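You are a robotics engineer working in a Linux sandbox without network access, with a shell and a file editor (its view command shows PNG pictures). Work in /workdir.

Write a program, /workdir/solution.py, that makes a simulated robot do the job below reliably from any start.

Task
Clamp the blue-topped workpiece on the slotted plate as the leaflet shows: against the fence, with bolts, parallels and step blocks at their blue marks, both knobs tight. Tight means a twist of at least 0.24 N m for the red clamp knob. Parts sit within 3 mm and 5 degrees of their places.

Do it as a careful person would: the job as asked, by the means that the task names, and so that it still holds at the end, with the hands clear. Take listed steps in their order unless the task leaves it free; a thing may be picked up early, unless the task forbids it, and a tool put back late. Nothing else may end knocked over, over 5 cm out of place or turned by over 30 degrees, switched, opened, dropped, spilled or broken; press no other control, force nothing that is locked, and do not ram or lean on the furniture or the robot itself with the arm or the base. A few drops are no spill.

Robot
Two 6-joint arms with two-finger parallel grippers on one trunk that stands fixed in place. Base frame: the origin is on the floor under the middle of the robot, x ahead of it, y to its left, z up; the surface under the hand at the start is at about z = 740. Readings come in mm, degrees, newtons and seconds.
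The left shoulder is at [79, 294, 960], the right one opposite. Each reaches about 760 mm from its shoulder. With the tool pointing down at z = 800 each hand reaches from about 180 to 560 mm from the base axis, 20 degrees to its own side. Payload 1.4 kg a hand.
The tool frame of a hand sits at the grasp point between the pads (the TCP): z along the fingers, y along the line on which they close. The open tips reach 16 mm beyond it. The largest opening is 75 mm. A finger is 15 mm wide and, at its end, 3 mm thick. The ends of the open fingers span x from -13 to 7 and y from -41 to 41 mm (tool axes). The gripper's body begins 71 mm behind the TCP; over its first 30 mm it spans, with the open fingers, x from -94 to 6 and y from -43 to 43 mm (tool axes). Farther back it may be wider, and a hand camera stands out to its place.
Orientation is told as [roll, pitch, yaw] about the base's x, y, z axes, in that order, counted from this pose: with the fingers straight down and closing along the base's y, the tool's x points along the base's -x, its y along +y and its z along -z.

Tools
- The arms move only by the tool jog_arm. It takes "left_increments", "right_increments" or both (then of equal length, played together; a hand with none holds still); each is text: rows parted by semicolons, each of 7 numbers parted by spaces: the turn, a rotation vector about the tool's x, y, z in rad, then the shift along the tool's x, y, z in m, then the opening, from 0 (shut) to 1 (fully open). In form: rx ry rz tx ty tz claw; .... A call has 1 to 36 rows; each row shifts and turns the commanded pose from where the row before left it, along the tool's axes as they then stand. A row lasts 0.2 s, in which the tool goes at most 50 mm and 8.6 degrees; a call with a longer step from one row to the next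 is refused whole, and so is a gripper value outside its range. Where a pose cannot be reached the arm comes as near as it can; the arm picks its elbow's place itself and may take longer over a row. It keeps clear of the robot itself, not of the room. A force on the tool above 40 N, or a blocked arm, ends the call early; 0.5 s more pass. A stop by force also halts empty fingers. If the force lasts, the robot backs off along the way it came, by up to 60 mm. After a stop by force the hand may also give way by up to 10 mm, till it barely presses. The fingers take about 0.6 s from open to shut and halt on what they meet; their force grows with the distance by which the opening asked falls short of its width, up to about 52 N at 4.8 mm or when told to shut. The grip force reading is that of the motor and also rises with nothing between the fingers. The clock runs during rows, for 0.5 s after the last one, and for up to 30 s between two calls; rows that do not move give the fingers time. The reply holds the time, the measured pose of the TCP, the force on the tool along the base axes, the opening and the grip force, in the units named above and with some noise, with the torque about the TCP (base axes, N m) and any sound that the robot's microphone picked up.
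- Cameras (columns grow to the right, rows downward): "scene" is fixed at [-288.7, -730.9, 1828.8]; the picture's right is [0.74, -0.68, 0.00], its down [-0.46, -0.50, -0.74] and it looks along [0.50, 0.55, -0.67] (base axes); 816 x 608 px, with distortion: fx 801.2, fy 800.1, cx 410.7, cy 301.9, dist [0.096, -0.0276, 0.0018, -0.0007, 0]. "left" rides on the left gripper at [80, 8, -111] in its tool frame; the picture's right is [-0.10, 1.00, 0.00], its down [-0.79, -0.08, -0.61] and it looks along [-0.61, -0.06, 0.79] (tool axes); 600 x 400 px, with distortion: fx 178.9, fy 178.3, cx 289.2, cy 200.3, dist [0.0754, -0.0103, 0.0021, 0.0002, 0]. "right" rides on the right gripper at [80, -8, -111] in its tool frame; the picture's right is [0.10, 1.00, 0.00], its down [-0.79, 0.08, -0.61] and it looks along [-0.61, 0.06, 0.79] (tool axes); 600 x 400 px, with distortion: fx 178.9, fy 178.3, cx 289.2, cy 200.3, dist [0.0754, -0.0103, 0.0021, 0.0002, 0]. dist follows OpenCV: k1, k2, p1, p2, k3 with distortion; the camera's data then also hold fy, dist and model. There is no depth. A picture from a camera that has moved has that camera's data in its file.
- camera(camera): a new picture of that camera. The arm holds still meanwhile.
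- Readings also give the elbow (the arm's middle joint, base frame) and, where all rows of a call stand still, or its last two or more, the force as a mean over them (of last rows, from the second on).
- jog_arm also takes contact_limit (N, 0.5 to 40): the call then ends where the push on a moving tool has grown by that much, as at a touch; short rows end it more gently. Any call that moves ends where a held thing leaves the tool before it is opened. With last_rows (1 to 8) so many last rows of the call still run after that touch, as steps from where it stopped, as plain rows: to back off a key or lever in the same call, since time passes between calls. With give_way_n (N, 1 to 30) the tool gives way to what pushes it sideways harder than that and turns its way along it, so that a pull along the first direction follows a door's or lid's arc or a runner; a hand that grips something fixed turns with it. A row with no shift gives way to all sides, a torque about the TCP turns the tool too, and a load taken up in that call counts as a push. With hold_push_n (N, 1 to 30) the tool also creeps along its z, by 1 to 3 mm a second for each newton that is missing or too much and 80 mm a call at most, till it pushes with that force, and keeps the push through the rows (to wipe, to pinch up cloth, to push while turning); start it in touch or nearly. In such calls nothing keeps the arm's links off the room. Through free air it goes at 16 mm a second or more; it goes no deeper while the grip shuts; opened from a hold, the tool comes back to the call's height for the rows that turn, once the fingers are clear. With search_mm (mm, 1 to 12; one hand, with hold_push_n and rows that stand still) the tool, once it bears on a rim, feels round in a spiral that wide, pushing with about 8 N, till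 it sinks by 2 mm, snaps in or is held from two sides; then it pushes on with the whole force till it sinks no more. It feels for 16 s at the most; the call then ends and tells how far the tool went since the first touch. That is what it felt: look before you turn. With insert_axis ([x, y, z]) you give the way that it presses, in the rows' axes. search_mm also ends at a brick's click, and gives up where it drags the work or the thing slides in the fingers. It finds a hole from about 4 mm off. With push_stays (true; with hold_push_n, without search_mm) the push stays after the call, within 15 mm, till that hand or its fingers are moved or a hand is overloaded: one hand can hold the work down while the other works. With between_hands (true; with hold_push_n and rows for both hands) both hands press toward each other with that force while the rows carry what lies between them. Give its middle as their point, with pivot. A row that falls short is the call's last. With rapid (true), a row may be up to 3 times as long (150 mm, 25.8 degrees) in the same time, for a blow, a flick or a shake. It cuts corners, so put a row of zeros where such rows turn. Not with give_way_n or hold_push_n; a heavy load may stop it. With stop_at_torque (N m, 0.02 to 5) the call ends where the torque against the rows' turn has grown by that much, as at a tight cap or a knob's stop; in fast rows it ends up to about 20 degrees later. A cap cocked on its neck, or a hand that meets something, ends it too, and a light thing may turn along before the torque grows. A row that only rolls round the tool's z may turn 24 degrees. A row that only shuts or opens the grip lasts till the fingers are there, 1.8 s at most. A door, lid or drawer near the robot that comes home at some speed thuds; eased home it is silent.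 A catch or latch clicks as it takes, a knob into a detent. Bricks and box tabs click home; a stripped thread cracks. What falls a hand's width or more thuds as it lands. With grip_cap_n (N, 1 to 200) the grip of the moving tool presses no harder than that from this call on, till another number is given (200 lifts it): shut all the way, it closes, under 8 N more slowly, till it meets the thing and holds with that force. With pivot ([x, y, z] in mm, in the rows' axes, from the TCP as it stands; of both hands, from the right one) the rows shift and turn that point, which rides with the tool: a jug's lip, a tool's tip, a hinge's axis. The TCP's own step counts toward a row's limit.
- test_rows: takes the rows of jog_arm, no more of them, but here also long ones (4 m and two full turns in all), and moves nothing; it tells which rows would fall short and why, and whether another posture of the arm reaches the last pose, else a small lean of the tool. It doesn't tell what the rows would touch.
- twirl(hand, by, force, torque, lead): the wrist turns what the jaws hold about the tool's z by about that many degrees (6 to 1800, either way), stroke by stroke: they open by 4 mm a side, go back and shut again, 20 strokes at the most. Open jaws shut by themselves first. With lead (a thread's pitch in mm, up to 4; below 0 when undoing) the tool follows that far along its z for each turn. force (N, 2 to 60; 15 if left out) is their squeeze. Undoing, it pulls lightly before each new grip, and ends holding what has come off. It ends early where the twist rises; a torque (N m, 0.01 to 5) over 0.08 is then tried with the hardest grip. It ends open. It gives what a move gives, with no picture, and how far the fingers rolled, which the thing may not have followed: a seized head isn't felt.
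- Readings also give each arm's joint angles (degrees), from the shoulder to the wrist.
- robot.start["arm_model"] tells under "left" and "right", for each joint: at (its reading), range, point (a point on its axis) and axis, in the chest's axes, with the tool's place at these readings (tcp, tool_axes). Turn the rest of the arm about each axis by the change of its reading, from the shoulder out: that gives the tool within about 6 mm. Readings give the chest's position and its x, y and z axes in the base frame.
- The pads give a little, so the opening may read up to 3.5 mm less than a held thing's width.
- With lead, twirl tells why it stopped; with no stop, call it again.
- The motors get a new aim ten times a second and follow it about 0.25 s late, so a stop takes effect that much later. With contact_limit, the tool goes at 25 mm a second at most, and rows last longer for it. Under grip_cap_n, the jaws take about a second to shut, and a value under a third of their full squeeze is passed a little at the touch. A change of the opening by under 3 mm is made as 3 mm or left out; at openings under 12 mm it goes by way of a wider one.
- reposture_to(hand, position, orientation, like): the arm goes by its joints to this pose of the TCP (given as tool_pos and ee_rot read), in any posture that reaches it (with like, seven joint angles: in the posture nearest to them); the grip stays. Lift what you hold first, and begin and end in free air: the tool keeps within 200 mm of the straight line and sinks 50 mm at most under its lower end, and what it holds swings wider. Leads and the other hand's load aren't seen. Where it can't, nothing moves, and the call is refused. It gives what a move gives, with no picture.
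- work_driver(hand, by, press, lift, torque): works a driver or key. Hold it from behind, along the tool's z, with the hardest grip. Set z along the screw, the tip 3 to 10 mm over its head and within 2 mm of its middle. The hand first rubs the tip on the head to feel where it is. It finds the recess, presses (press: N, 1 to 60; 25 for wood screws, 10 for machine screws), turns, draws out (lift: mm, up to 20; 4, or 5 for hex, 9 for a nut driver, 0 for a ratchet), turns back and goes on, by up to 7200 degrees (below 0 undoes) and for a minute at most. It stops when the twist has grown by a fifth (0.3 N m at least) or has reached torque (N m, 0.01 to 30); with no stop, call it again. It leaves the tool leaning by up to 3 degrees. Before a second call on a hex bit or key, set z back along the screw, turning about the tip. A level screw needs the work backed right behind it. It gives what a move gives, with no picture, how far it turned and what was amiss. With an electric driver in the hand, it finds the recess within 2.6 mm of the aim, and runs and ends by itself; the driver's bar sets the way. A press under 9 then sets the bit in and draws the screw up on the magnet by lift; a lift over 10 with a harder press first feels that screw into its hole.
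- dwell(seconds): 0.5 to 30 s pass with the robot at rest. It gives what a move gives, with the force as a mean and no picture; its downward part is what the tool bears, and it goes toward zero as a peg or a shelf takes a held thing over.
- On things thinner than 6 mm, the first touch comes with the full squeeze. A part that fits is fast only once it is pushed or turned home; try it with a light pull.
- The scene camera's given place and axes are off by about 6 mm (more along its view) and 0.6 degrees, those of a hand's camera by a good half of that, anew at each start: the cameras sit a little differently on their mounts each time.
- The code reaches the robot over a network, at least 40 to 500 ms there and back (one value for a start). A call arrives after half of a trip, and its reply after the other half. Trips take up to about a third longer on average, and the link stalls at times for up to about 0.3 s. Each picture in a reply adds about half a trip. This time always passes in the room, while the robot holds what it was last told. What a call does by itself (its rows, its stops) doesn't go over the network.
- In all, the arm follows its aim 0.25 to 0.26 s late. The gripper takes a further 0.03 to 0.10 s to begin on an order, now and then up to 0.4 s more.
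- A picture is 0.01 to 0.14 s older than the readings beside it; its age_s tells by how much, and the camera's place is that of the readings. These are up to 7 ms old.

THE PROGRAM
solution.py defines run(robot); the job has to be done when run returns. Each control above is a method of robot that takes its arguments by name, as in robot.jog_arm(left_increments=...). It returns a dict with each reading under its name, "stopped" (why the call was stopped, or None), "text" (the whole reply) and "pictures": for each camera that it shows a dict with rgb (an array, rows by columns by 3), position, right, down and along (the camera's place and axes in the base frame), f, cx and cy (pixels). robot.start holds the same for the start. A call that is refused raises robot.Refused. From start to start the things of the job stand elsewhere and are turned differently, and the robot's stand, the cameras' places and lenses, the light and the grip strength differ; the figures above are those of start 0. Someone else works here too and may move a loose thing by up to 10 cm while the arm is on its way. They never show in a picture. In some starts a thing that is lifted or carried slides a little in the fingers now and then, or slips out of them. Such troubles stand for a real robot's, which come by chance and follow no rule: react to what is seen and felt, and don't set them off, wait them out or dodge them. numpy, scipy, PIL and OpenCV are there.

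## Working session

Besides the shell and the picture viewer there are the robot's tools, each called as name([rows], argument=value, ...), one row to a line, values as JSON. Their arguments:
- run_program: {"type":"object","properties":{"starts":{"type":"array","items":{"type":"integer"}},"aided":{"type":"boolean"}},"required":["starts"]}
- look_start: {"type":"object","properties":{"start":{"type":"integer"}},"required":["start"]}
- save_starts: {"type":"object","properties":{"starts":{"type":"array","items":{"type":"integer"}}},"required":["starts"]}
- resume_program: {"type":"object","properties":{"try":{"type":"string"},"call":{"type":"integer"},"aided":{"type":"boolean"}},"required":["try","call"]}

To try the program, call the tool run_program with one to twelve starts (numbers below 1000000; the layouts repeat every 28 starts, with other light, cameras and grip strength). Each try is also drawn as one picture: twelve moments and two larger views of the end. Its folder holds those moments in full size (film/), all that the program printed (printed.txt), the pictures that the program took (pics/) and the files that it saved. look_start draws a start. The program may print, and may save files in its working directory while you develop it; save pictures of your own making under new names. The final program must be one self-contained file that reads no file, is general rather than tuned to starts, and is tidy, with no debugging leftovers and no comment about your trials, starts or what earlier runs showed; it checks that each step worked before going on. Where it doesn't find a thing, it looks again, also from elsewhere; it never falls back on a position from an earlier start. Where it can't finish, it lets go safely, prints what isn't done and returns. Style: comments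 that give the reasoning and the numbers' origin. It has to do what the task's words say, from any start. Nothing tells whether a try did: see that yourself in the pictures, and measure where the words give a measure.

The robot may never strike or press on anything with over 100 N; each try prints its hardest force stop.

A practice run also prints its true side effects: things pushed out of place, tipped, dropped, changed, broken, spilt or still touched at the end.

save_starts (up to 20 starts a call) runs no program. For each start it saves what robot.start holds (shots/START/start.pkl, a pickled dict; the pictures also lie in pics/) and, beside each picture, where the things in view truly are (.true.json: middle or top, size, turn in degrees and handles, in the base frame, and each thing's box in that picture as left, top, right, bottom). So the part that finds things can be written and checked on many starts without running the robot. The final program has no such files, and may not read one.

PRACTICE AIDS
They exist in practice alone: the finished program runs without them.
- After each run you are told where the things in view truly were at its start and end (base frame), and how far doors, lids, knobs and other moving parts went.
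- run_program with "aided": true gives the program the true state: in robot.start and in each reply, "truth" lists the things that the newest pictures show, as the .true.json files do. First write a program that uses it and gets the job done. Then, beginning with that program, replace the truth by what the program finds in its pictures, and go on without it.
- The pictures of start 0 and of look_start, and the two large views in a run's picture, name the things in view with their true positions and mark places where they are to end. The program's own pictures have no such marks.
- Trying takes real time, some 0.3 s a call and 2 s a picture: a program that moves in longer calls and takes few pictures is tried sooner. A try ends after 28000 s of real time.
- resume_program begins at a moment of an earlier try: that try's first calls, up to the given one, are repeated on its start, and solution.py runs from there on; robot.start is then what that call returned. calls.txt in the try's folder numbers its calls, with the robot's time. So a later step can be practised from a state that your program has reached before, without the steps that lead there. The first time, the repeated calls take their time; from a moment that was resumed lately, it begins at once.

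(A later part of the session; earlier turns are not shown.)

```bash
cd /workdir; cat src/50_arm.py src/60_bench.py
```

```text
# ---------------------------------------------------------------- where a hand truly is

def gravity_load(q):
    """Rough torques (N m) that the arm's weight puts on shoulder, elbow and wrist."""
    upper, lower, hand = np.moveaxis(np.radians(np.cumsum(q[..., 1:4], -1)), -1, 0)
    wrist = 1.8 * np.sin(hand)
    elbow = wrist + 5.4 * np.sin(lower - 0.24)
    return np.stack([elbow + 9.3 * np.sin(upper), elbow, wrist], -1)


class Calibration:
    """Kalman filter for the difference between an arm's readings and its true pose.

    Every picture that shows the plate or the fingers refines it. What the model leaves
    unexplained goes into a local term, which fades as the joints move on.
    """

    BASE, OFFSET, CAMERA = slice(0, 6), slice(6, 12), slice(12, 18)
    SAG, LASH, LOCAL = slice(18, 21), slice(21, 27), slice(27, 33)
    LOCAL_SPREAD = np.array([0.07, 0.07, 0.07, 0.12, 0.12, 0.12])
    FLOOR = np.diag([0.1, 0.1, 0.1, 0.03, 0.03, 0.03]) ** 2  # no picture is trusted beyond this
    ROUGH_PLATE = shift(430, 0, 740 - TABLE)

    def __init__(self, side):
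        self.side = side
        self.state = np.zeros(33)
        self.state[self.SAG] = 0.05, 0.02, 0.25
        self.state[self.LASH] = -0.12, 0, 0, 0, -0.05, 0
        self.covariance = np.diag(np.r_[
            200, 200, 10, 0.3, 0.3, 3,
            0.3, 1.5, 1.5, 3, 3, 3,
            2, 2, 4.5, 0.3, 0.3, 0.3,
            0.03, 0.05, 0.15,
            0.08, 0.02, 0.02, 0.03, 0.05, 0.05,
            self.LOCAL_SPREAD] ** 2)

    def base(self, state=None):
        return twist((self.state if state is None else state)[self.BASE]) @ inv(self.ROUGH_PLATE)

    def mount(self, state=None):
        state = self.state if state is None else state
        return CAMERA_MOUNT[self.side] @ twist(state[self.CAMERA])

    def error(self, q, play, state):
        sag = np.zeros(np.shape(q))
        sag[..., 1:4] = state[self.SAG] * gravity_load(q)
        return state[self.OFFSET] + state[self.LOCAL] + state[self.LASH] * play + sag

    def tool(self, q, play=0, state=None):
        state = self.state if state is None else state
        return self.base(state) @ forward(q + self.error(q, play, state), self.side)

    def joints(self, tool, play=0):
        """The readings at which the tool truly is at the given pose or poses."""
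        true = backward(inv(self.base()) @ tool, self.side)
        return true - self.error(true - self.error(true, play, self.state), play, self.state)

    def fade(self, travel):
        keep = np.ones(len(self.state))
        keep[self.LOCAL] = np.exp(-travel / 80)
        self.state *= keep
        self.covariance *= np.outer(keep, keep)
        fresh = (1 - keep[self.LOCAL] ** 2) * self.LOCAL_SPREAD ** 2
        self.covariance[self.LOCAL, self.LOCAL] += np.diag(fresh)

    def doubt(self, predict):
        """One-sigma twists of a predicted pose, as the columns of a matrix."""
        slope = jacobian(predict, self.state)
        return np.linalg.cholesky(slope @ self.covariance @ slope.T + self.FLOOR)

    def absorb(self, predict, pose, information):
        """Take in a measured pose; `predict` gives that pose for any state."""
        noise = inv(information + 1e-4 * np.eye(6)) + self.FLOOR
        state = self.state
        for _ in range(3):
            slope = jacobian(predict, state)
            gain = self.covariance @ slope.T @ inv(slope @ self.covariance @ slope.T + noise)
            miss = untwist(inv(predict(state)) @ pose) + slope @ (state - self.state)
            state = self.state + gain @ miss
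        self.state = state
        self.covariance = self.covariance - gain @ slope @ self.covariance
        self.covariance = (self.covariance + self.covariance.T) / 2


# ---------------------------------------------------------------- driving an arm

class Mishap(Exception):
    """A step did not go as planned; the message tells how."""


class Arm:
    """Drives one arm in joint space, making up for the friction in its joints.

    A joint stays put until its command leads by about FRICTION, and then moves in jerks of a
    few tenths of a degree. So moves add that lead, and `settle` trims what is left.
    """

    FRICTION = np.array([0.27, 0.76, 0.45, 0.45, 0.38, 0.37])
    JERK = 0.1
    # The elbow is no use for trimming: near full reach it turns far for little effect.
    SUBSETS = grid([0, 1], [0, 1], [0], [0, 1], [0, 1], [0, 1])[1:].astype(bool)
    SHOULDER_LIFT = 1  # the joint that moves a hand most nearly up and down

    def __init__(self, robot, name):
        self.robot, self.name = robot, name
        self.side = 1 if name == "left" else -1
        self.model = Calibration(self.side)
        self.q, self.play = None, np.zeros(6)
        self.read(robot.start)
        self.command = self.q.copy()
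        self.lead = np.zeros(6)  # from -1 to 1: which way each joint's friction is taken up
        self.bias = np.zeros(6)  # what the command needs besides, mostly for weight
        self.claw = min(self.opening / MAX_OPENING, 1.0)
        self.load, self.hold = None, None  # the thing in the fingers and its pose there
        self.width = 0.0  # its width; the pads give, so the opening reads less
        self.brown = np.zeros(3)  # the table's colour in this hand's camera

    def read(self, reply):
        self.reply = reply
        self.opening = reply[self.name + "_grip_width"]
        # The joint angles are rounded to 0.1 degrees; the tool's pose tells them more finely.
        q = np.delete(reply[self.name + "_joint angles"], 2)
        pose = shift(*reply[self.name + "_tool_pos"])
        pose[:3, :3] = Rotation.from_euler("xyz", reply[self.name + "_ee_rot"], True).as_matrix()
        self.note(self.refine(q, pose @ FINGERS_DOWN, 30))

    def refine(self, q, pose, stiffness):
        weight = np.array([10, 10, 10, 18, 18, 18])
        slope = jacobian(lambda x: forward(x, self.side), q) * weight[:, None]
        miss = untwist(inv(forward(q, self.side)) @ pose) * weight
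        return q + np.linalg.solve(slope.T @ slope + stiffness ** 2 * np.eye(6), slope.T @ miss)

    def note(self, q):
        if self.q is not None:
            self.model.fade(abs(q - self.q).sum())
            self.play = (self.play + (q - self.q) / 0.15).clip(-1, 1)
        self.q = q

    @property
    def tool(self):
        return self.model.tool(self.q, self.play)

    @property
    def shoulder(self):
        return apply(self.model.base(), SHOULDER[None] * [1, self.side, 1])[0]

    def joints(self, tool):
        return self.model.joints(tool, self.play)

    def steps(self, path):
        poses = forward(np.array(path), self.side)
        return untwist(inv(poses[:-1]) @ poses[1:])

    def send(self, commands):
        """Play rows of joint commands."""
        path = [self.command]
        for command, step in zip(commands, self.steps([self.command, *commands])):
            # A row may go 50 mm and 8.6 degrees.
            parts = int(max(norm(step[:3]) / 46, norm(step[3:]) / 8)) + 1
            path += list(np.linspace(path[-1], command, parts + 1)[1:])
        for first in range(1, len(path), 36):
            chunk = path[first:first + 36]
            steps = self.steps([self.command, *chunk])
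            rows = [[*np.radians(step[3:]), *step[:3] / 1000, self.claw] for step in steps]
            text = "; ".join(" ".join(f"{number:.8f}" for number in row) for row in rows)
            self.read(self.robot.jog_arm(**{self.name + "_increments": text}))
            self.command = np.array(chunk[-1])
            if why := self.reply["stopped"]:
                self.synchronise()
                raise Mishap(f"the {self.name} arm was stopped ({why})")

    def synchronise(self):
        """Make the robot's commanded pose a known one again."""
        pose = forward(self.q, self.side)
        angles = Rotation.from_matrix((pose @ FINGERS_DOWN)[:3, :3]).as_euler("xyz", True)
        self.command, self.lead = self.q.copy(), np.zeros(6)
        with contextlib.suppress(self.robot.Refused):
            self.read(self.robot.reposture_to(hand=self.name, position=pose[:3, 3].tolist(),
                                              orientation=angles.tolist()))

    def rows(self, waypoints, step):
        """Joint commands through the waypoints, at most `step` mm or step / 5 degrees a row."""
        path = [self.q]
        for goal in waypoints:
            start = path[-1]
            moves = self.steps(np.linspace(start, goal, 9))
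            size = max(norm(moves[:, :3], axis=1).max(), 5 * norm(moves[:, 3:], axis=1).max())
            path += list(np.linspace(start, goal, int(8 * size / step) + 2)[1:])
        commands = []
        for before, after in zip(path, path[1:]):
            self.lead = (self.lead + (after - before) / 0.15).clip(-1, 1)
            commands.append(after + self.bias + self.lead * self.FRICTION)
        return commands

    def follow(self, waypoints, step=30, free=True):
        """Go through joint waypoints. Moves in free air also teach the bias."""
        commands = self.rows(waypoints, step)
        self.send(commands + commands[-1:])
        miss = waypoints[-1] - self.q
        if free and abs(miss).max() > 4:
            self.synchronise()
            raise Mishap(f"the {self.name} arm fell short of its aim")
        if free:
            self.bias = (self.bias + 0.7 * miss).clip(-1.6, 1.6)

    def line(self, goal, step=12, free=True):
        """Go straight to a tool pose."""
        start = self.tool
        move = untwist(inv(start) @ goal)
        shares = np.linspace(0, 1, int(norm(move * [1, 1, 1, 3, 3, 3]) / 12) + 2)[1:]
        path = self.joints(np.array([start @ twist(move * share) for share in shares]))
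        if joint_room(path).min() < 0:
            raise Mishap(f"a pose is out of the {self.name} arm's reach")
        self.follow(path, step, free)

    def miss(self, goal, point):
        """Shift of a point of the tool, and turn, that would bring the tool to `goal`."""
        now = self.tool
        turned = untwist(goal @ inv(now))[3:]
        return np.r_[apply(goal, point[None])[0] - apply(now, point[None])[0], turned]

    def slope(self, point, q):
        """Shift of a point of the tool, and turn, for a degree of each joint; in the columns."""
        axes = np.kron(np.eye(2), self.model.tool(q)[:3, :3])
        return axes @ jacobian(lambda x: self.model.tool(x) @ shift(*point), q)

    def settle(self, goal, slack, point, above=False, free=True):
        """Trim the joints until a point of the tool is within `slack` (a twist) of the goal.

        Each joint that is moved adds a jerk's worth of scatter, so the fewest and gentlest
        joints that can take up the error are used. With `above`, the goal need only lie on the
        arc that `sink` will follow. Returns whether it was there already.
        """
        slope, across = self.slope(point, self.q), np.diag(1 / np.array(slack))
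        if above:
            arc = slope[:, self.SHOULDER_LIFT]
            across = across @ (np.eye(6) - np.outer(arc, np.eye(6)[Z]) / arc[Z])
        slope = across @ slope
        for trims in range(7):
            miss = across @ self.miss(goal, point)
            if abs(miss).max() < 1:
                return trims == 0
            options = []
            for used in self.SUBSETS:
                change = np.zeros(6)
                few = slope[:, used]
                change[used] = np.linalg.solve(few.T @ few + np.eye(used.sum()), few.T @ miss)
                scatter = (few ** 2).sum() * self.JERK ** 2
                options.append((((miss - slope @ change) ** 2).sum() + scatter, change))
            change = min(options, key=lambda option: option[0])[1].clip(-2, 2).round(3)
            lead = np.where(change == 0, self.lead, np.sign(change))
            # Coming from rest, a joint needs less lead than after a long move.
            aim = self.command + 0.85 * change + 0.6 * (lead - self.lead) * self.FRICTION
            self.lead = lead
            self.send([aim, aim])
            if free:
                self.bias += 0.3 * (aim - self.q - lead * self.FRICTION - self.bias)
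        return False

    def sink(self, point, distance):
        """Lower a point of the tool by turning one joint alone.

        The way is a little aslant, but the other joints stay stuck, so no jerk leads off it.
        """
        joint = self.SHOULDER_LIFT
        change = -distance / self.slope(point, self.q)[Z, joint]
        self.lead[joint] = np.sign(change)
        aim = self.command.copy()
        aim[joint] = (self.q + self.bias + self.lead * self.FRICTION)[joint] + change
        self.send([*np.linspace(self.command, aim, int(abs(distance) / 2) + 3)[1:], aim])

    def grip(self, opening):
        """Set the fingers' opening and give them time to get there."""
        self.claw = float(np.clip(opening / MAX_OPENING, 0, 1))
        self.send([self.command] * 2)

    def picture(self):
        picture = self.robot.camera(camera=self.name)["pictures"][self.name]
        self.note(self.refine(self.q, camera_pose(picture) @ inv(CAMERA_MOUNT[self.side]), 2))
        return picture


def camera_pose(picture):
    pose = shift(*picture["position"])
    axes = np.c_[picture["right"], picture["down"], picture["along"]]
    pose[:3, :3] = Rotation.from_matrix(axes).as_matrix()
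    return pose


# ---------------------------------------------------------------- the bench

class Relief:
    """Height map of the bench in 1 mm cells, to tell how much room a hand has.

    A hand that is above the map can also be lifted straight out.
    """

    CORNER, SIZE = np.array([-450, -600]), (850, 1250)
    MARGINS = np.array([0, 1, 2, 3, 5, 8, 12, 20])

    def __init__(self, solids, floor):
        height = np.full(self.SIZE, floor, np.float32)
        for solid, pose in solids:
            self.stamp(height, solid, pose)
        discs = [cv2.getStructuringElement(cv2.MORPH_ELLIPSE, (2 * m + 1,) * 2) if m < 6
                 else np.ones((int(1.7 * m) | 1,) * 2, np.uint8) for m in self.MARGINS]
        self.maps = np.stack([cv2.dilate(height, disc) for disc in discs], -1)

    def stamp(self, height, solid, pose):
        for piece, planes in zip(solid.pieces, solid.planes):
            corners = apply(pose, piece)[:, :2] - self.CORNER
            low = np.floor(corners.min(0)).astype(int).clip(0, self.SIZE)
            high = np.ceil(corners.max(0) + 1).astype(int).clip(0, self.SIZE)
            x, y = np.ogrid[low[0]:high[0], low[1]:high[1]]
            top, bottom = np.inf, -np.inf
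            for a, b, c, d in np.unique(planes, axis=0) @ inv(pose):
                level = a * (x + self.CORNER[0]) + b * (y + self.CORNER[1]) + d
                if c > -1e-4:
                    top = np.minimum(top, -level / max(c, 1e-4))
                else:
                    bottom = np.maximum(bottom, -level / c)
            cells = height[low[0]:high[0], low[1]:high[1]]
            np.maximum(cells, top, out=cells, where=top > bottom, casting="unsafe")

    def below(self, points):
        """The greatest height within each of the MARGINS round the points."""
        cells = np.rint(points[..., :2] - self.CORNER).astype(int).clip(0, np.subtract(self.SIZE, 1))
        return self.maps[cells[..., 0], cells[..., 1]]

    def room(self, points, headroom):
        """Sideways room (mm) of each set of points; -1 if one lacks `headroom` below it."""
        above = points[..., 2:].astype(np.float32) - np.float32(headroom) > self.below(points)
        return np.r_[-1, self.MARGINS][above.all(-2).sum(-1)]

    def hand_room(self, tools, opening, headroom=1.0):
        """Sideways room of the whole hand at each pose. The body is modelled more coarsely
        than the fingers, so it is given 3 mm more below and 5 mm more all round."""
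        room = self.room(apply(tools, BODY_SKIN), headroom + 3)
        room = np.where(room == self.MARGINS[-1], room, room - 5)
        opening = np.broadcast_to(opening, room.shape)
        for side in (1, -1):
            free = room >= 0
            finger = (FINGER_SKIN + opening[free, None, None] * [0, 0.5, 0]) * [1, side, 1]
            room[free] = np.minimum(room[free], self.room(apply(tools[free], finger), headroom))
        return room


class Bench:
    """What is known to lie where."""

    PARTS = {BOLT: 2, FENCE: 1, PARALLEL: 2, WORKPIECE: 1, BLOCK: 2, STRAP: 2, WASHER: 2, KNOB: 2}
    CELL = 2.5
    LITTER_TOP = TABLE + 24  # the other jobs' parts on this table are no higher

    def __init__(self):
        self.things = [Thing(kind) for kind, count in self.PARTS.items() for _ in range(count)]
        self.begun = False
        self.fixtures = {PLATE: np.eye(4)}
        self.zones = {LEAFLET_ZONE: np.eye(4), TALL_ZONE: np.eye(4)}  # these bar hands, not sight
        self.table = level_grid((TABLE_FRONT, 330), (TABLE_RIGHT, TABLE_LEFT), self.CELL, TABLE)
        self.litter = np.zeros(self.table.shape[:2], bool)  # where things of no known kind lie

    def missing(self, kind=None):
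        return [t for t in self.things if t.pose is None and kind in (None, t.kind)]

    def solids(self, but=()):
        return [*self.fixtures.items(),
                *[(t.kind.solid, t.pose) for t in self.things if t.pose is not None and t not in but]]

    def relief(self, but=(), floor=TABLE):
        return Relief([*self.solids(but), *self.zones.items()], floor)

    def ground(self, centre, half):
        """The part of the table within `half` of a point, raised where the board lies, and
        where the plate does once anything can have fallen on it."""
        first, last = self.cells(centre - half), self.cells(centre + half)
        points = self.table[first[0]:last[0] + 1, first[1]:last[1] + 1].copy()
        for solid, half_size, top in ((BOARD, (150, 62), TABLE + 8), (PLATE, (70, 142), 0)):
            if solid in self.fixtures and (solid is BOARD or self.begun):
                local = apply(inv(self.fixtures[solid]), points)[..., :2]
                points[(abs(local) < half_size).all(-1), 2] = top
        return points

    def cells(self, points):
        cells = np.rint((points[..., :2] - self.table[0, 0, :2]) / self.CELL).astype(int)
        return cells.clip(0, np.subtract(self.litter.shape, 1))

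    def in_litter(self, points):
        """For each set of points, how deep (mm) it may dip into things of no known kind."""
        i, j = np.moveaxis(self.cells(points), -1, 0)
        return (self.litter[i, j] * (self.LITTER_TOP - points[..., 2])).max(-1, initial=0)

    def chart(self, views):
        """Note where something unknown covers the table."""
        covered, _ = mosaic(views, self.table, not_table, self.solids())
        # A part hides some table in each view; only what is never bare has a footing there.
        litter = cv2.morphologyEx(np.uint8(covered > 0.75), cv2.MORPH_OPEN, np.ones((3, 3))) > 0
        near_known = Relief(self.solids(), TABLE).below(self.table)[..., 4] > TABLE + 1
        self.litter = litter & ~near_known

    def free_spots(self, kind, but):
        """Points of the table where a part can be put down, and the free room round each."""
        taken = self.litter | (self.relief(but).below(self.table)[..., 0] > TABLE + 1)
        taken[:6] = taken[:, -6:] = True  # the table's front and left edges
        room = cv2.distanceTransform(np.uint8(~taken), cv2.DIST_L2, 5) * self.CELL
        spots, room = self.table[::4, ::4].reshape(-1, 3), room[::4, ::4].ravel()
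        enough = room > kind.solid.radius + 4
        return spots[enough], room[enough]
```

```bash
cd /workdir; cat src/70_rig.py src/75_scout.py src/80_planner.py
```

```text
# ---------------------------------------------------------------- looking and getting about

PARKED = np.array([-35.0, 0.0, 100.0, 75.0, 90.0, -30.0])  # out to the arm's own side
CRUISE = TABLE + 46  # above any part that someone may have put in the way


def hand_poses(headings, tilts):
    """Tool orientations with level closing axis: turned about z, then the fingers tipped forward."""
    pairs = grid(headings, tilts)
    return turn(Z, pairs[:, 0]) @ FINGERS_DOWN @ turn(Y, -pairs[:, 1]), pairs


def comfort(q, slack=0):
    """A cost that grows near the joints' limits; infinite where the arm has no room to trim,
    is nearly straight, or brings the hand's camera close to its own foot or upper arm."""
    room = np.minimum(joint_room(q), np.nan_to_num(q[..., 2], nan=0) - 25)
    q = np.nan_to_num(q) * [0, 1, 1, 1, 1, 1]
    camera = (forward(q, 1) @ CAMERA_MOUNT[1])[..., :3, 3] - SHOULDER - [SHOULDER_OFFSET, 0, 0]
    upper_arm = turn(Y, q[..., 1])[..., :3, 2]
    nearest = upper_arm * (camera * upper_arm).sum(-1, keepdims=True).clip(-60, UPPER_ARM)
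    return np.where((room > 3 - slack) & (norm(camera - nearest, axis=-1) > 95 - 3 * slack),
                    8 / np.maximum(room, 3), np.inf)


def joint_path(waypoints):
    """Points about two degrees apart on the straight joint moves through the waypoints."""
    return np.vstack([np.linspace(a, b, int(abs(b - a).max() / 2) + 2)
                      for a, b in zip(waypoints, waypoints[1:])])


class Rig:
    """The two arms with their cameras, and the bench as far as it is known."""

    def __init__(self, robot):
        self.arms = [Arm(robot, "left"), Arm(robot, "right")]
        self.bench = Bench()

    def other(self, arm):
        return self.arms[arm is self.arms[0]]

    def snap(self, arm, search=False):
        """Take a picture and, where it shows enough of the plate, calibrate the arm by it."""
        picture, model = arm.picture(), arm.model

        def plate_in_camera(state):
            return inv(model.tool(arm.q, arm.play, state) @ model.mount(state))

        def view():
            blockers = hand_blockers(arm.tool, arm.width + 0.4 if arm.load else arm.opening)
            return View(picture, inv(plate_in_camera(model.state)), blockers, arm.brown)

        others = self.bench.solids()[1:]
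        if arm.load:
            others.append((arm.load.kind.solid, arm.tool @ arm.hold))
        first = view()
        if search:
            loose = np.diag([6, 6, 10, 3, 3, 2.0])
            fit = best_fit([first], PLATE_MARKS, plate_guesses(first), loose)
            fit = Fit([first], PLATE_MARKS, fit.pose, loose)
        else:
            fit = Fit([first], PLATE_MARKS, np.eye(4), 1.5 * model.doubt(plate_in_camera), others)
        locked = fit.count > 150 and fit.support > 0.5
        if locked:
            model.absorb(plate_in_camera, inv(first.pose) @ fit.pose, fit.information)
        result = view()
        result.locked, result.plate = locked, fit
        return result

    def see_fingers(self, arm):
        """Find how the camera sits on its mount, from the fingers' outline."""
        model = arm.model

        def hand_in_camera(state):
            return inv(model.mount(state))

        view = View(arm.picture(), model.mount())
        basis = 1.5 * model.doubt(hand_in_camera)
        fit = Fit([view], finger_marks(arm.opening), np.eye(4), basis)
        if fit.support > 0.5:
            model.absorb(hand_in_camera, inv(view.pose) @ fit.pose, fit.information)

    def calibrate(self, arm):
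        """Find the plate, then learn the arm's errors from views of it all round."""
        self.other(arm).follow([PARKED], 34)
        for x, y in ((330, 130), (300, 40), (380, 200), (260, 130)):
            arm.follow([backward(shift(x, arm.side * y, 965) @ FINGERS_DOWN, arm.side)], 34)
            arm.synchronise()
            for opening in (25, MAX_OPENING):
                arm.grip(opening)
                self.see_fingers(arm)
            if self.snap(arm, search=True).locked:
                break
        else:
            raise Mishap("the slotted plate was not found")
        self.bench.zones[BEAM] = arm.model.base()
        views = []
        for heading, tilt, distance in ((0, 20, 270), (-25, 35, 250), (-60, 20, 230),
                                        (35, 15, 220), (-20, 50, 200)):
            for view in self.look(arm, (0, 0, 0), distance, heading=heading * arm.side, tilt=tilt):
                views.append(view if view.locked else self.snap(arm, search=True))
        arm.brown[:] = table_brown(views)

    def room(self, arm, relief, tools, headroom):
        """Sideways room of the hand and its load."""
        room = relief.hand_room(tools, arm.opening, headroom)
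        if arm.load:
            room = np.minimum(room, relief.room(apply(tools @ arm.hold, arm.load.kind.skin), headroom))
        return room

    def rise(self, arm, q, height):
        """Waypoints from q upward; aslant where the arm cannot go straight up."""
        tool = arm.model.tool(q)
        inward = unit((arm.shoulder - tool[:3, 3]) * [1, 1, 0])
        for slant in (0, 0.4, -0.4, 0.9, -0.9):
            offsets = np.outer(np.linspace(0, height, height // 25 + 2), slant * inward + [0, 0, 1])
            path = arm.joints(np.array([shift(*offset) @ tool for offset in offsets[1:]]))
            if np.isfinite(comfort(path, 2)).all():
                return list(path)
        return []

    def route(self, arm, goal):
        """The lowest way to the joint angles `goal` that has room, or else the roomiest."""
        relief, options = self.bench.relief(floor=CRUISE), []
        between = np.r_[(arm.q[0] + goal[0]) / 2, 10, 95, 70, 90, (arm.q[5] + goal[5]) / 2]
        for height, detour in [(h, []) for h in (0, 20, 45, 75, 110, 160)] + [(75, [between])]:
            up, down = ([q, *self.rise(arm, q, height)] if height else [q] for q in (arm.q, goal))
            path = joint_path([up[-1], *detour, down[-1]])
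            room = self.room(arm, relief, arm.model.tool(path), 7)
            # Each end has been judged by itself, so only the way between them counts.
            away = np.minimum(abs(path - arm.q).max(1), abs(path - goal).max(1)) > 1.5
            faults = (room[away] < 5).sum() + 3 * np.isinf(comfort(path[away], 3)).sum()
            options.append((faults, [*up[1:], *detour, *down[::-1]]))
            if not faults:
                break
        return min(options, key=lambda option: option[0])[1]

    def travel(self, arm, goal):
        """Go to the joint angles `goal`, with the other arm out of the way."""
        if goal is not PARKED and abs(self.other(arm).q - PARKED).max() > 10:
            self.travel(self.other(arm), PARKED)
        arm.follow(self.route(arm, goal), 34)

    def viewpoint(self, arm, point, distance, radius=40, heading=None, tilt=0, avoid=()):
        """Joint angles from which the camera sees `point` clear of the fingers, or None.

        The line of sight is about `tilt` from the vertical, and unlike those of the views in
        `avoid`.
        """
        poses, pairs = hand_poses(np.arange(-180, 180, 15), np.arange(-30, 61, 10))
        # Between the picture's upper edge and the fingertips there are 44 degrees of free sight.
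        half = min(np.degrees(np.arctan(radius / distance)), 21)
        down = np.tan(np.radians(np.linspace(half - 5, 35 - half, 3)))
        rays = unit(np.array([(-x, y, 1) for x in down for y in (-0.45, 0, 0.45)]))
        mount = arm.model.mount()[:3, 3]
        tools = np.repeat(poses, len(rays), 0)
        pairs, rays = np.repeat(pairs, len(rays), 0), np.tile(rays, (len(poses), 1))
        sight = np.einsum("nij,nj->ni", tools[:, :3, :3], rays)
        tools[:, :3, 3] = point - distance * sight - tools[:, :3, :3] @ mount
        q = arm.joints(tools)
        cost = comfort(q) + abs(np.nan_to_num(q) - arm.q).max(1) / 120 + abs(rays[:, 1])
        cost += abs(np.degrees(np.arccos(-sight[:, 2].clip(-1, 1))) - tilt) / 15
        if heading is not None:
            cost += abs((pairs[:, 0] - heading + 180) % 360 - 180) / 20
        for view in avoid:
            cost += 4 * np.exp(-(norm(sight - unit(point - view.eye), axis=1) / 0.5) ** 2)
        best = np.argsort(cost)[:min(300, np.isfinite(cost).sum())]
        best = best[self.room(arm, self.bench.relief(floor=CRUISE), tools[best], 10) >= 12]
        return q[best[0]] if len(best) else None

    def look(self, arm, point, distance, **wishes):
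        """A list with one view of the point; it is empty where the arm has no view of it."""
        for extra in (0, 30, 70, 130):
            q = self.viewpoint(arm, np.array(point, float), distance + extra, **wishes)
            if q is not None:
                self.travel(arm, q)
                return [self.snap(arm)]
        return []


# ---------------------------------------------------------------- finding the parts

class Scout:
    """Finds the parts and keeps track of them."""

    # Table points that together show each arm's half of the bench; more for a second round.
    TOURS = [{1: [(-140, 40), (-130, 230), (0, 280), (185, 265), (140, 70)],
              -1: [(-140, -120), (-140, -310), (-20, -280), (110, -290), (100, -170)]},
             {1: [(-120, 140), (-60, 320), (60, 200), (100, 320), (230, 290), (120, 0)],
              -1: [(-120, -30), (-80, -220), (-100, -400), (30, -390), (30, -210), (190, -330),
                   (130, -90)]}]
    # True parts score 1.0 to 1.7 from close by and a little less from afar; chance gives up to 0.8.
    LIKELY, SURE, CLEAR = 0.65, 0.9, 1.1

    def __init__(self, rig):
        self.rig, self.bench = rig, rig.bench

    def tour(self, arm, number):
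        return [view for x, y in self.TOURS[number % 2][arm.side]
                for view in self.rig.look(arm, (x, y, TABLE), 230, radius=90)]

    def survey(self):
        """Calibrate the arms and find the fixtures and the parts."""
        bench, views = self.bench, []
        for arm in self.rig.arms:
            self.rig.calibrate(arm)
            views += self.tour(arm, 0)
        bench.fixtures[LEAFLET] = find_leaflet(views)
        del bench.zones[LEAFLET_ZONE]
        board = find_board(views)
        if board.support > 0.3:
            bench.fixtures[BOARD] = board.pose
        # What is found masks its place for the rest, so the clearest sightings go first. Before
        # all come the bolts, whose shiny ends look like other parts lying behind them.
        self.assign(views, bench.missing(BOLT), self.SURE)
        self.assign(views, bench.missing(), self.CLEAR)
        self.assign(views, bench.missing(), self.LIKELY)
        if bench.missing():
            views += self.tour(self.rig.arms[1], 1) + self.tour(self.rig.arms[0], 1)
            self.assign(views, bench.missing(), self.LIKELY)
        bench.chart(views)
        del bench.zones[TALL_ZONE]
        bench.begun = True

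    def sightings(self, views, kind, centre, half, spots, but, expected=()):
        board = self.bench.fixtures.get(BOARD)
        seats = [board @ place for place in BOARD_PLACES.get(kind, []) if board is not None]
        seats = [pose for pose in seats if norm((kind.middle(pose) - centre)[:2]) < half]
        found = find(views, kind, self.bench.ground(centre, half), self.bench.solids(but), spots,
                     expected, seats)
        return [s for s in found if not any(
            t.overlaps(s) for t in self.bench.things if t.pose is not None and t not in but)]

    def assign(self, views, things, least, centre=np.zeros(3), half=500):
        """Give the things the best sightings round a point."""
        missing, seen = list(things), []
        if any(thing.kind is FENCE for thing in things):
            missing += [Thing(CAP), Thing(CAP)]
        kinds = dict.fromkeys(thing.kind for thing in missing)
        found = [s for kind in kinds for s in self.sightings(views, kind, centre, half, 11, things)]
        for sighting in found:
            # Far from the plate lie the other jobs' parts, some of which look much alike.
            sighting.score -= max(norm(sighting.middle) - 400, 0) / 300
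        for sighting in sorted(found, key=lambda s: -s.score):
            takers = [thing for thing in missing if thing.kind is sighting.kind]
            if takers and sighting.score > least and not any(t.overlaps(sighting) for t in seen):
                takers[0].pose = sighting.pose
                missing.remove(takers[0])
                seen.append(takers[0])

    def views_of(self, point, distance, radius, count):
        """Views of a point from different sides, by the nearer arm if it can."""
        views = []
        for arm in sorted(self.rig.arms, key=lambda arm: norm(arm.shoulder - point)):
            while len(views) < count:
                more = self.rig.look(arm, point, distance, radius=radius, tilt=35, avoid=views)
                if not more:
                    break
                views += more
        return views

    def inspect(self, thing, sure):
        """Look closely at where a thing should be, and renew its pose; None if it is not there."""
        kind, centre = thing.kind, thing.middle
        views = self.views_of(centre, 140, kind.solid.radius, 2)
        found = self.sightings(views, kind, centre, 35, 2, [thing], [thing.pose])
        thing.pose = found[0].pose if found and found[0].score > sure else None
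        for rival in (STRAP, BLOCK, CAP):
            if thing.pose is not None and rival.paint is kind.paint and rival is not kind:
                if any(s.score > found[0].score and thing.overlaps(s)
                       for s in self.sightings(views, rival, thing.middle, 25, 1, [thing])):
                    thing.pose = None

    def review(self, thing, sideways=1.5):
        """Measure a built-in part, whose height is known, from two sides."""
        views = self.views_of(thing.middle, 130, thing.kind.solid.radius, 2)
        thing.pose = Fit(views, thing.kind.solid, thing.pose,
                         flat_doubt(thing.pose, sideways, 2, 0.15), self.bench.solids([thing])).pose

    def locate(self, thing):
        """Make sure of a thing's pose; if it has gone, search round its place and then all over."""
        last = None if thing.pose is None else thing.middle
        for attempt in range(5):
            if attempt in (1, 2) and last is not None:
                views = self.views_of(last * [1, 1, 0] + [0, 0, TABLE], 170 + 50 * attempt, 90, 3)
                self.assign(views, [thing], self.LIKELY, last, 150)
            elif attempt:
                views = [view for arm in self.rig.arms for view in self.tour(arm, attempt)]
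                self.assign(views, [thing], self.LIKELY)
            if thing.pose is not None:
                self.inspect(thing, self.SURE - 0.04 * attempt)
            if thing.pose is not None:
                return
        raise Mishap(f"a {thing.kind.name} was not found")


# ---------------------------------------------------------------- planning grasps

def on_finger(points, margin):
    """Which points (tool frame) lie within the finger's outline, seen along the closing axis."""
    x, z = points[..., X], points[..., Z]
    back = np.interp(z, [-72, -12, 8, FINGER_TIP], [-88, -29.5, -11, FINGER_END])
    return (z < FINGER_TIP + margin) & (x < FINGER_FRONT + margin) & (x > back - margin)


@functools.cache
class Grasps:
    """The ways to hold a kind of part: tool poses in the part's frame, widths and costs."""

    CELL = 1.5
    PAD = (points := grid(np.arange(-30, 7, CELL), [0], np.arange(15.25, -8, -CELL)))[on_finger(points, 0)]

    def __init__(self, kind):
        found = [self.sample(kind, pinch, angle)
                 for pinch in kind.pinches for angle in np.arange(0, 360, 7.5)]
        self.tools, self.widths, self.costs = (np.concatenate(column) for column in zip(*found))

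    def sample(self, kind, pinch, angle):
        """The grasps of a pair of faces whose fingers point one way."""
        corners = np.vstack([box(x0, x1, 0, 0, z0, z1) for x0, x1, z0, z1 in pinch.faces])
        local = apply(turn(Y, -angle), corners)
        low, size = local.min(0), np.ptp(local, axis=0)
        depths = np.unique(np.minimum([6, 9, 13, 18, 26, 36, 48, size[Z] - 1.2], size[Z] + 3))
        side = np.clip(size[X] / 2 - 5, 0, 21)
        aside = low[X] + size[X] / 2 + np.linspace(-side, side, 2 * round(side / 7) + 1)
        tools = np.array([turn(Y, angle) @ shift(x, 0, low[Z] + depth - FINGER_TIP) @ flip
                          for x in aside for depth in depths for flip in turns(2)])
        pad = apply(tools, self.PAD)
        x, z = pad[..., X, None], pad[..., Z, None]
        x0, x1, z0, z1 = pinch.faces.T
        touch = ((x > x0) & (x < x1) & (z > z0) & (z < z1)).any(-1)
        area = touch.sum(1) * self.CELL ** 2 + 1e-6
        centre = (touch[..., None] * pad).sum(1) * self.CELL ** 2 / area[:, None]
        skin = apply(inv(pinch.frame), kind.skin)
        lever = norm((centre - skin.mean(0))[:, ::2], axis=1)
        # The part must stay out of the palm, and its wider places away from the fingers.
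        held = apply(inv(tools), skin)
        wider = abs(skin[:, Y]) > pinch.width / 2 + 0.3
        fits = (held[..., Z].min(1) > -52) & ~on_finger(held[:, wider], 1.5).any(1) & (area > 20)
        costs = 50 / np.minimum(area, 160) + lever / 18 + pinch.width ** 2 / 9000
        return pinch.frame @ tools[fits], np.full(fits.sum(), pinch.width), costs[fits]


class Stop:
    """Somewhere a part is taken from or brought to, with what each grasp costs there.

    `poses` are equally good poses of the part. From each it must also be able to make the
    `moves` (motions in the world frame). Tilting the fingers by `tilt` degrees costs one unit.
    With `closing`, they have to close along that world axis.
    """

    SPARE = 3.5  # mm between a pad and the part as the fingers come and go

    def __init__(self, rig, kind, poses, relief, moves=(), tilt=40, toll=0, closing=None):
        self.rig, self.poses, self.relief = rig, poses, relief
        self.grasps = Grasps(kind)
        self.moves = [np.eye(4), *moves]
        tools = poses[:, None] @ self.grasps.tools
        # With a level closing axis the fingers can come and go straight down and up.
        sound = (tools[..., Z, Z] < -0.36) & (abs(tools[..., Z, Y]) < 0.3)
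        if closing is not None:
            sound &= abs(tools[..., closing, Y]) > 0.9
        sound[sound] = (tools[sound][:, Z] @ HAND_OUTLINE.T).min(1) > TABLE
        tools = tools[sound]
        lean = np.degrees(np.arccos(-tools[:, Z, Z].clip(-1, 1)))
        self.costs = np.full((2,) + sound.shape, np.inf)
        for costs, arm in zip(self.costs, rig.arms):
            reach = comfort(arm.joints(np.array([*self.moves, shift(z=35)])[:, None] @ tools))
            costs[sound] = reach.max(0) + (lean / tilt) ** 2 + toll
        self.checked = ~np.isfinite(self.costs).any(0)

    def check(self, grasps):
        """Add the cost of tight room to these grasps; that is too slow to do for all."""
        i, j = np.nonzero(~self.checked[:, grasps])
        j = grasps[j]
        self.checked[i, j] = True
        tools = self.poses[i] @ self.grasps.tools[j]
        opening = np.minimum(self.grasps.widths[j] + 2 * self.SPARE, MAX_OPENING)
        room = np.min([self.relief.hand_room(move @ tools, opening, 0.7) for move in self.moves], 0)
        tips = FINGER_SKIN[::12] + opening[:, None, None] * [0, 0.5, 0]
        litter = self.rig.bench.in_litter(apply(tools, np.hstack([tips, tips * [1, -1, 1]])))
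        self.costs[:, i, j] += np.where(room < 0, np.inf, 2.5 / (room.clip(0) + 1) + litter / 4)

    def pose_for(self, arm, grasp):
        return self.poses[self.costs[arm, :, grasp].argmin()]


class Move:
    """The first move on the cheapest way from `origin` to `target`, by way of other stops if
    that pays. Room is checked only along the way that looks best, until that way stands."""

    def __init__(self, origin, target, others=()):
        stops, grasps = [target, *others, origin], origin.grasps
        unchecked = True
        while unchecked:
            unchecked = False
            visit = np.array([stop.costs.min(1).ravel() for stop in stops])
            # The cost from each stop to the target; four moves bring any part upright and there.
            onward = np.r_[0, np.full(len(others) + 1, np.inf)]
            for _ in range(4):
                arrive = (visit + onward[:, None])[:-1]
                leave = visit + np.tile(grasps.costs, 2) + arrive.min(0)
                onward[1:] = leave[1:].min(1)
            self.cost, here = onward[-1], len(stops) - 1
            if np.isinf(self.cost):
                return
            while here:
                best = np.argsort(leave[here])[:120]
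                there, (arm, grasp) = arrive[:, best[0]].argmin(), divmod(best[0], len(grasps.costs))
                if stops[here] is origin:
                    self.arm, self.target = origin.rig.arms[arm], stops[there]
                    self.width, self.hold = grasps.widths[grasp], inv(grasps.tools[grasp])
                    self.start, self.end = origin.pose_for(arm, grasp), self.target.pose_for(arm, grasp)
                for stop in (stops[here], stops[there]):
                    if not stop.checked[:, grasp].all():
                        unchecked = True
                        stop.check(np.unique(best[np.isfinite(leave[here, best])] % len(grasps.costs)))
                here = there


def table_spots(rig, kind, point, but=()):
    """Free spots of the table: three where both arms reach best, and one near a point."""
    spots, room = rig.bench.free_spots(kind, but)
    far = np.max([norm((spots - arm.shoulder)[:, :2], axis=1) for arm in rig.arms], 0)
    chosen = []
    for distance in (far, far, far, norm(spots - point, axis=1)):
        cost = distance / 60 - np.minimum(room, 70) / 15
        cost += sum(10 * (norm(spots - spot, axis=1) < 70) for spot in chosen)
        chosen.append(spots[cost.argmin()])
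    return chosen


def table_stops(rig, thing, relief):
    kind, stops = thing.kind, []
    spots = table_spots(rig, kind, thing.middle, [thing])
    # An upright part is left so; any other may have to be turned over step by step.
    upright = (thing.pose @ kind.symmetry)[:, Z, Z].max() > 0.9
    for rest in kind.rests[:1 if upright else None]:
        alike = ((rest @ kind.symmetry @ inv(rest))[:, Z, Z] > 0.99).sum()
        stops += [Stop(rig, kind, shift(*spot) @ turn(Z, heading) @ rest @ kind.symmetry, relief,
                       toll=kind.middle(rest)[Z] / 40)
                  for spot in spots for heading in np.arange(0, 360 / alike, 30)]
    return stops


def plan(rig, thing, target):
    """The next move of a thing towards the target: straight there, or to a spot on the table."""
    kind, relief = thing.kind, target.relief
    origin = Stop(rig, kind, thing.pose @ kind.symmetry, relief)
    move = Move(origin, target)
    if move.cost < 6:
        return move
    others = table_stops(rig, thing, relief)
    move = Move(origin, target, others)
    # At the very edge of reach it is taken askew, and swings into line as the fingers close.
    for skew in (12, 24, 36):
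        if np.isfinite(move.cost):
            break
        turned = about(thing.middle, turn(Z, [skew, -skew])) @ thing.pose
        origin = Stop(rig, kind, (turned[:, None] @ kind.symmetry).reshape(-1, 4, 4), relief)
        move = Move(origin, target, others)
    if np.isinf(move.cost):
        raise Mishap(f"no grasp brings a {kind.name} any nearer to its place")
    return move
```

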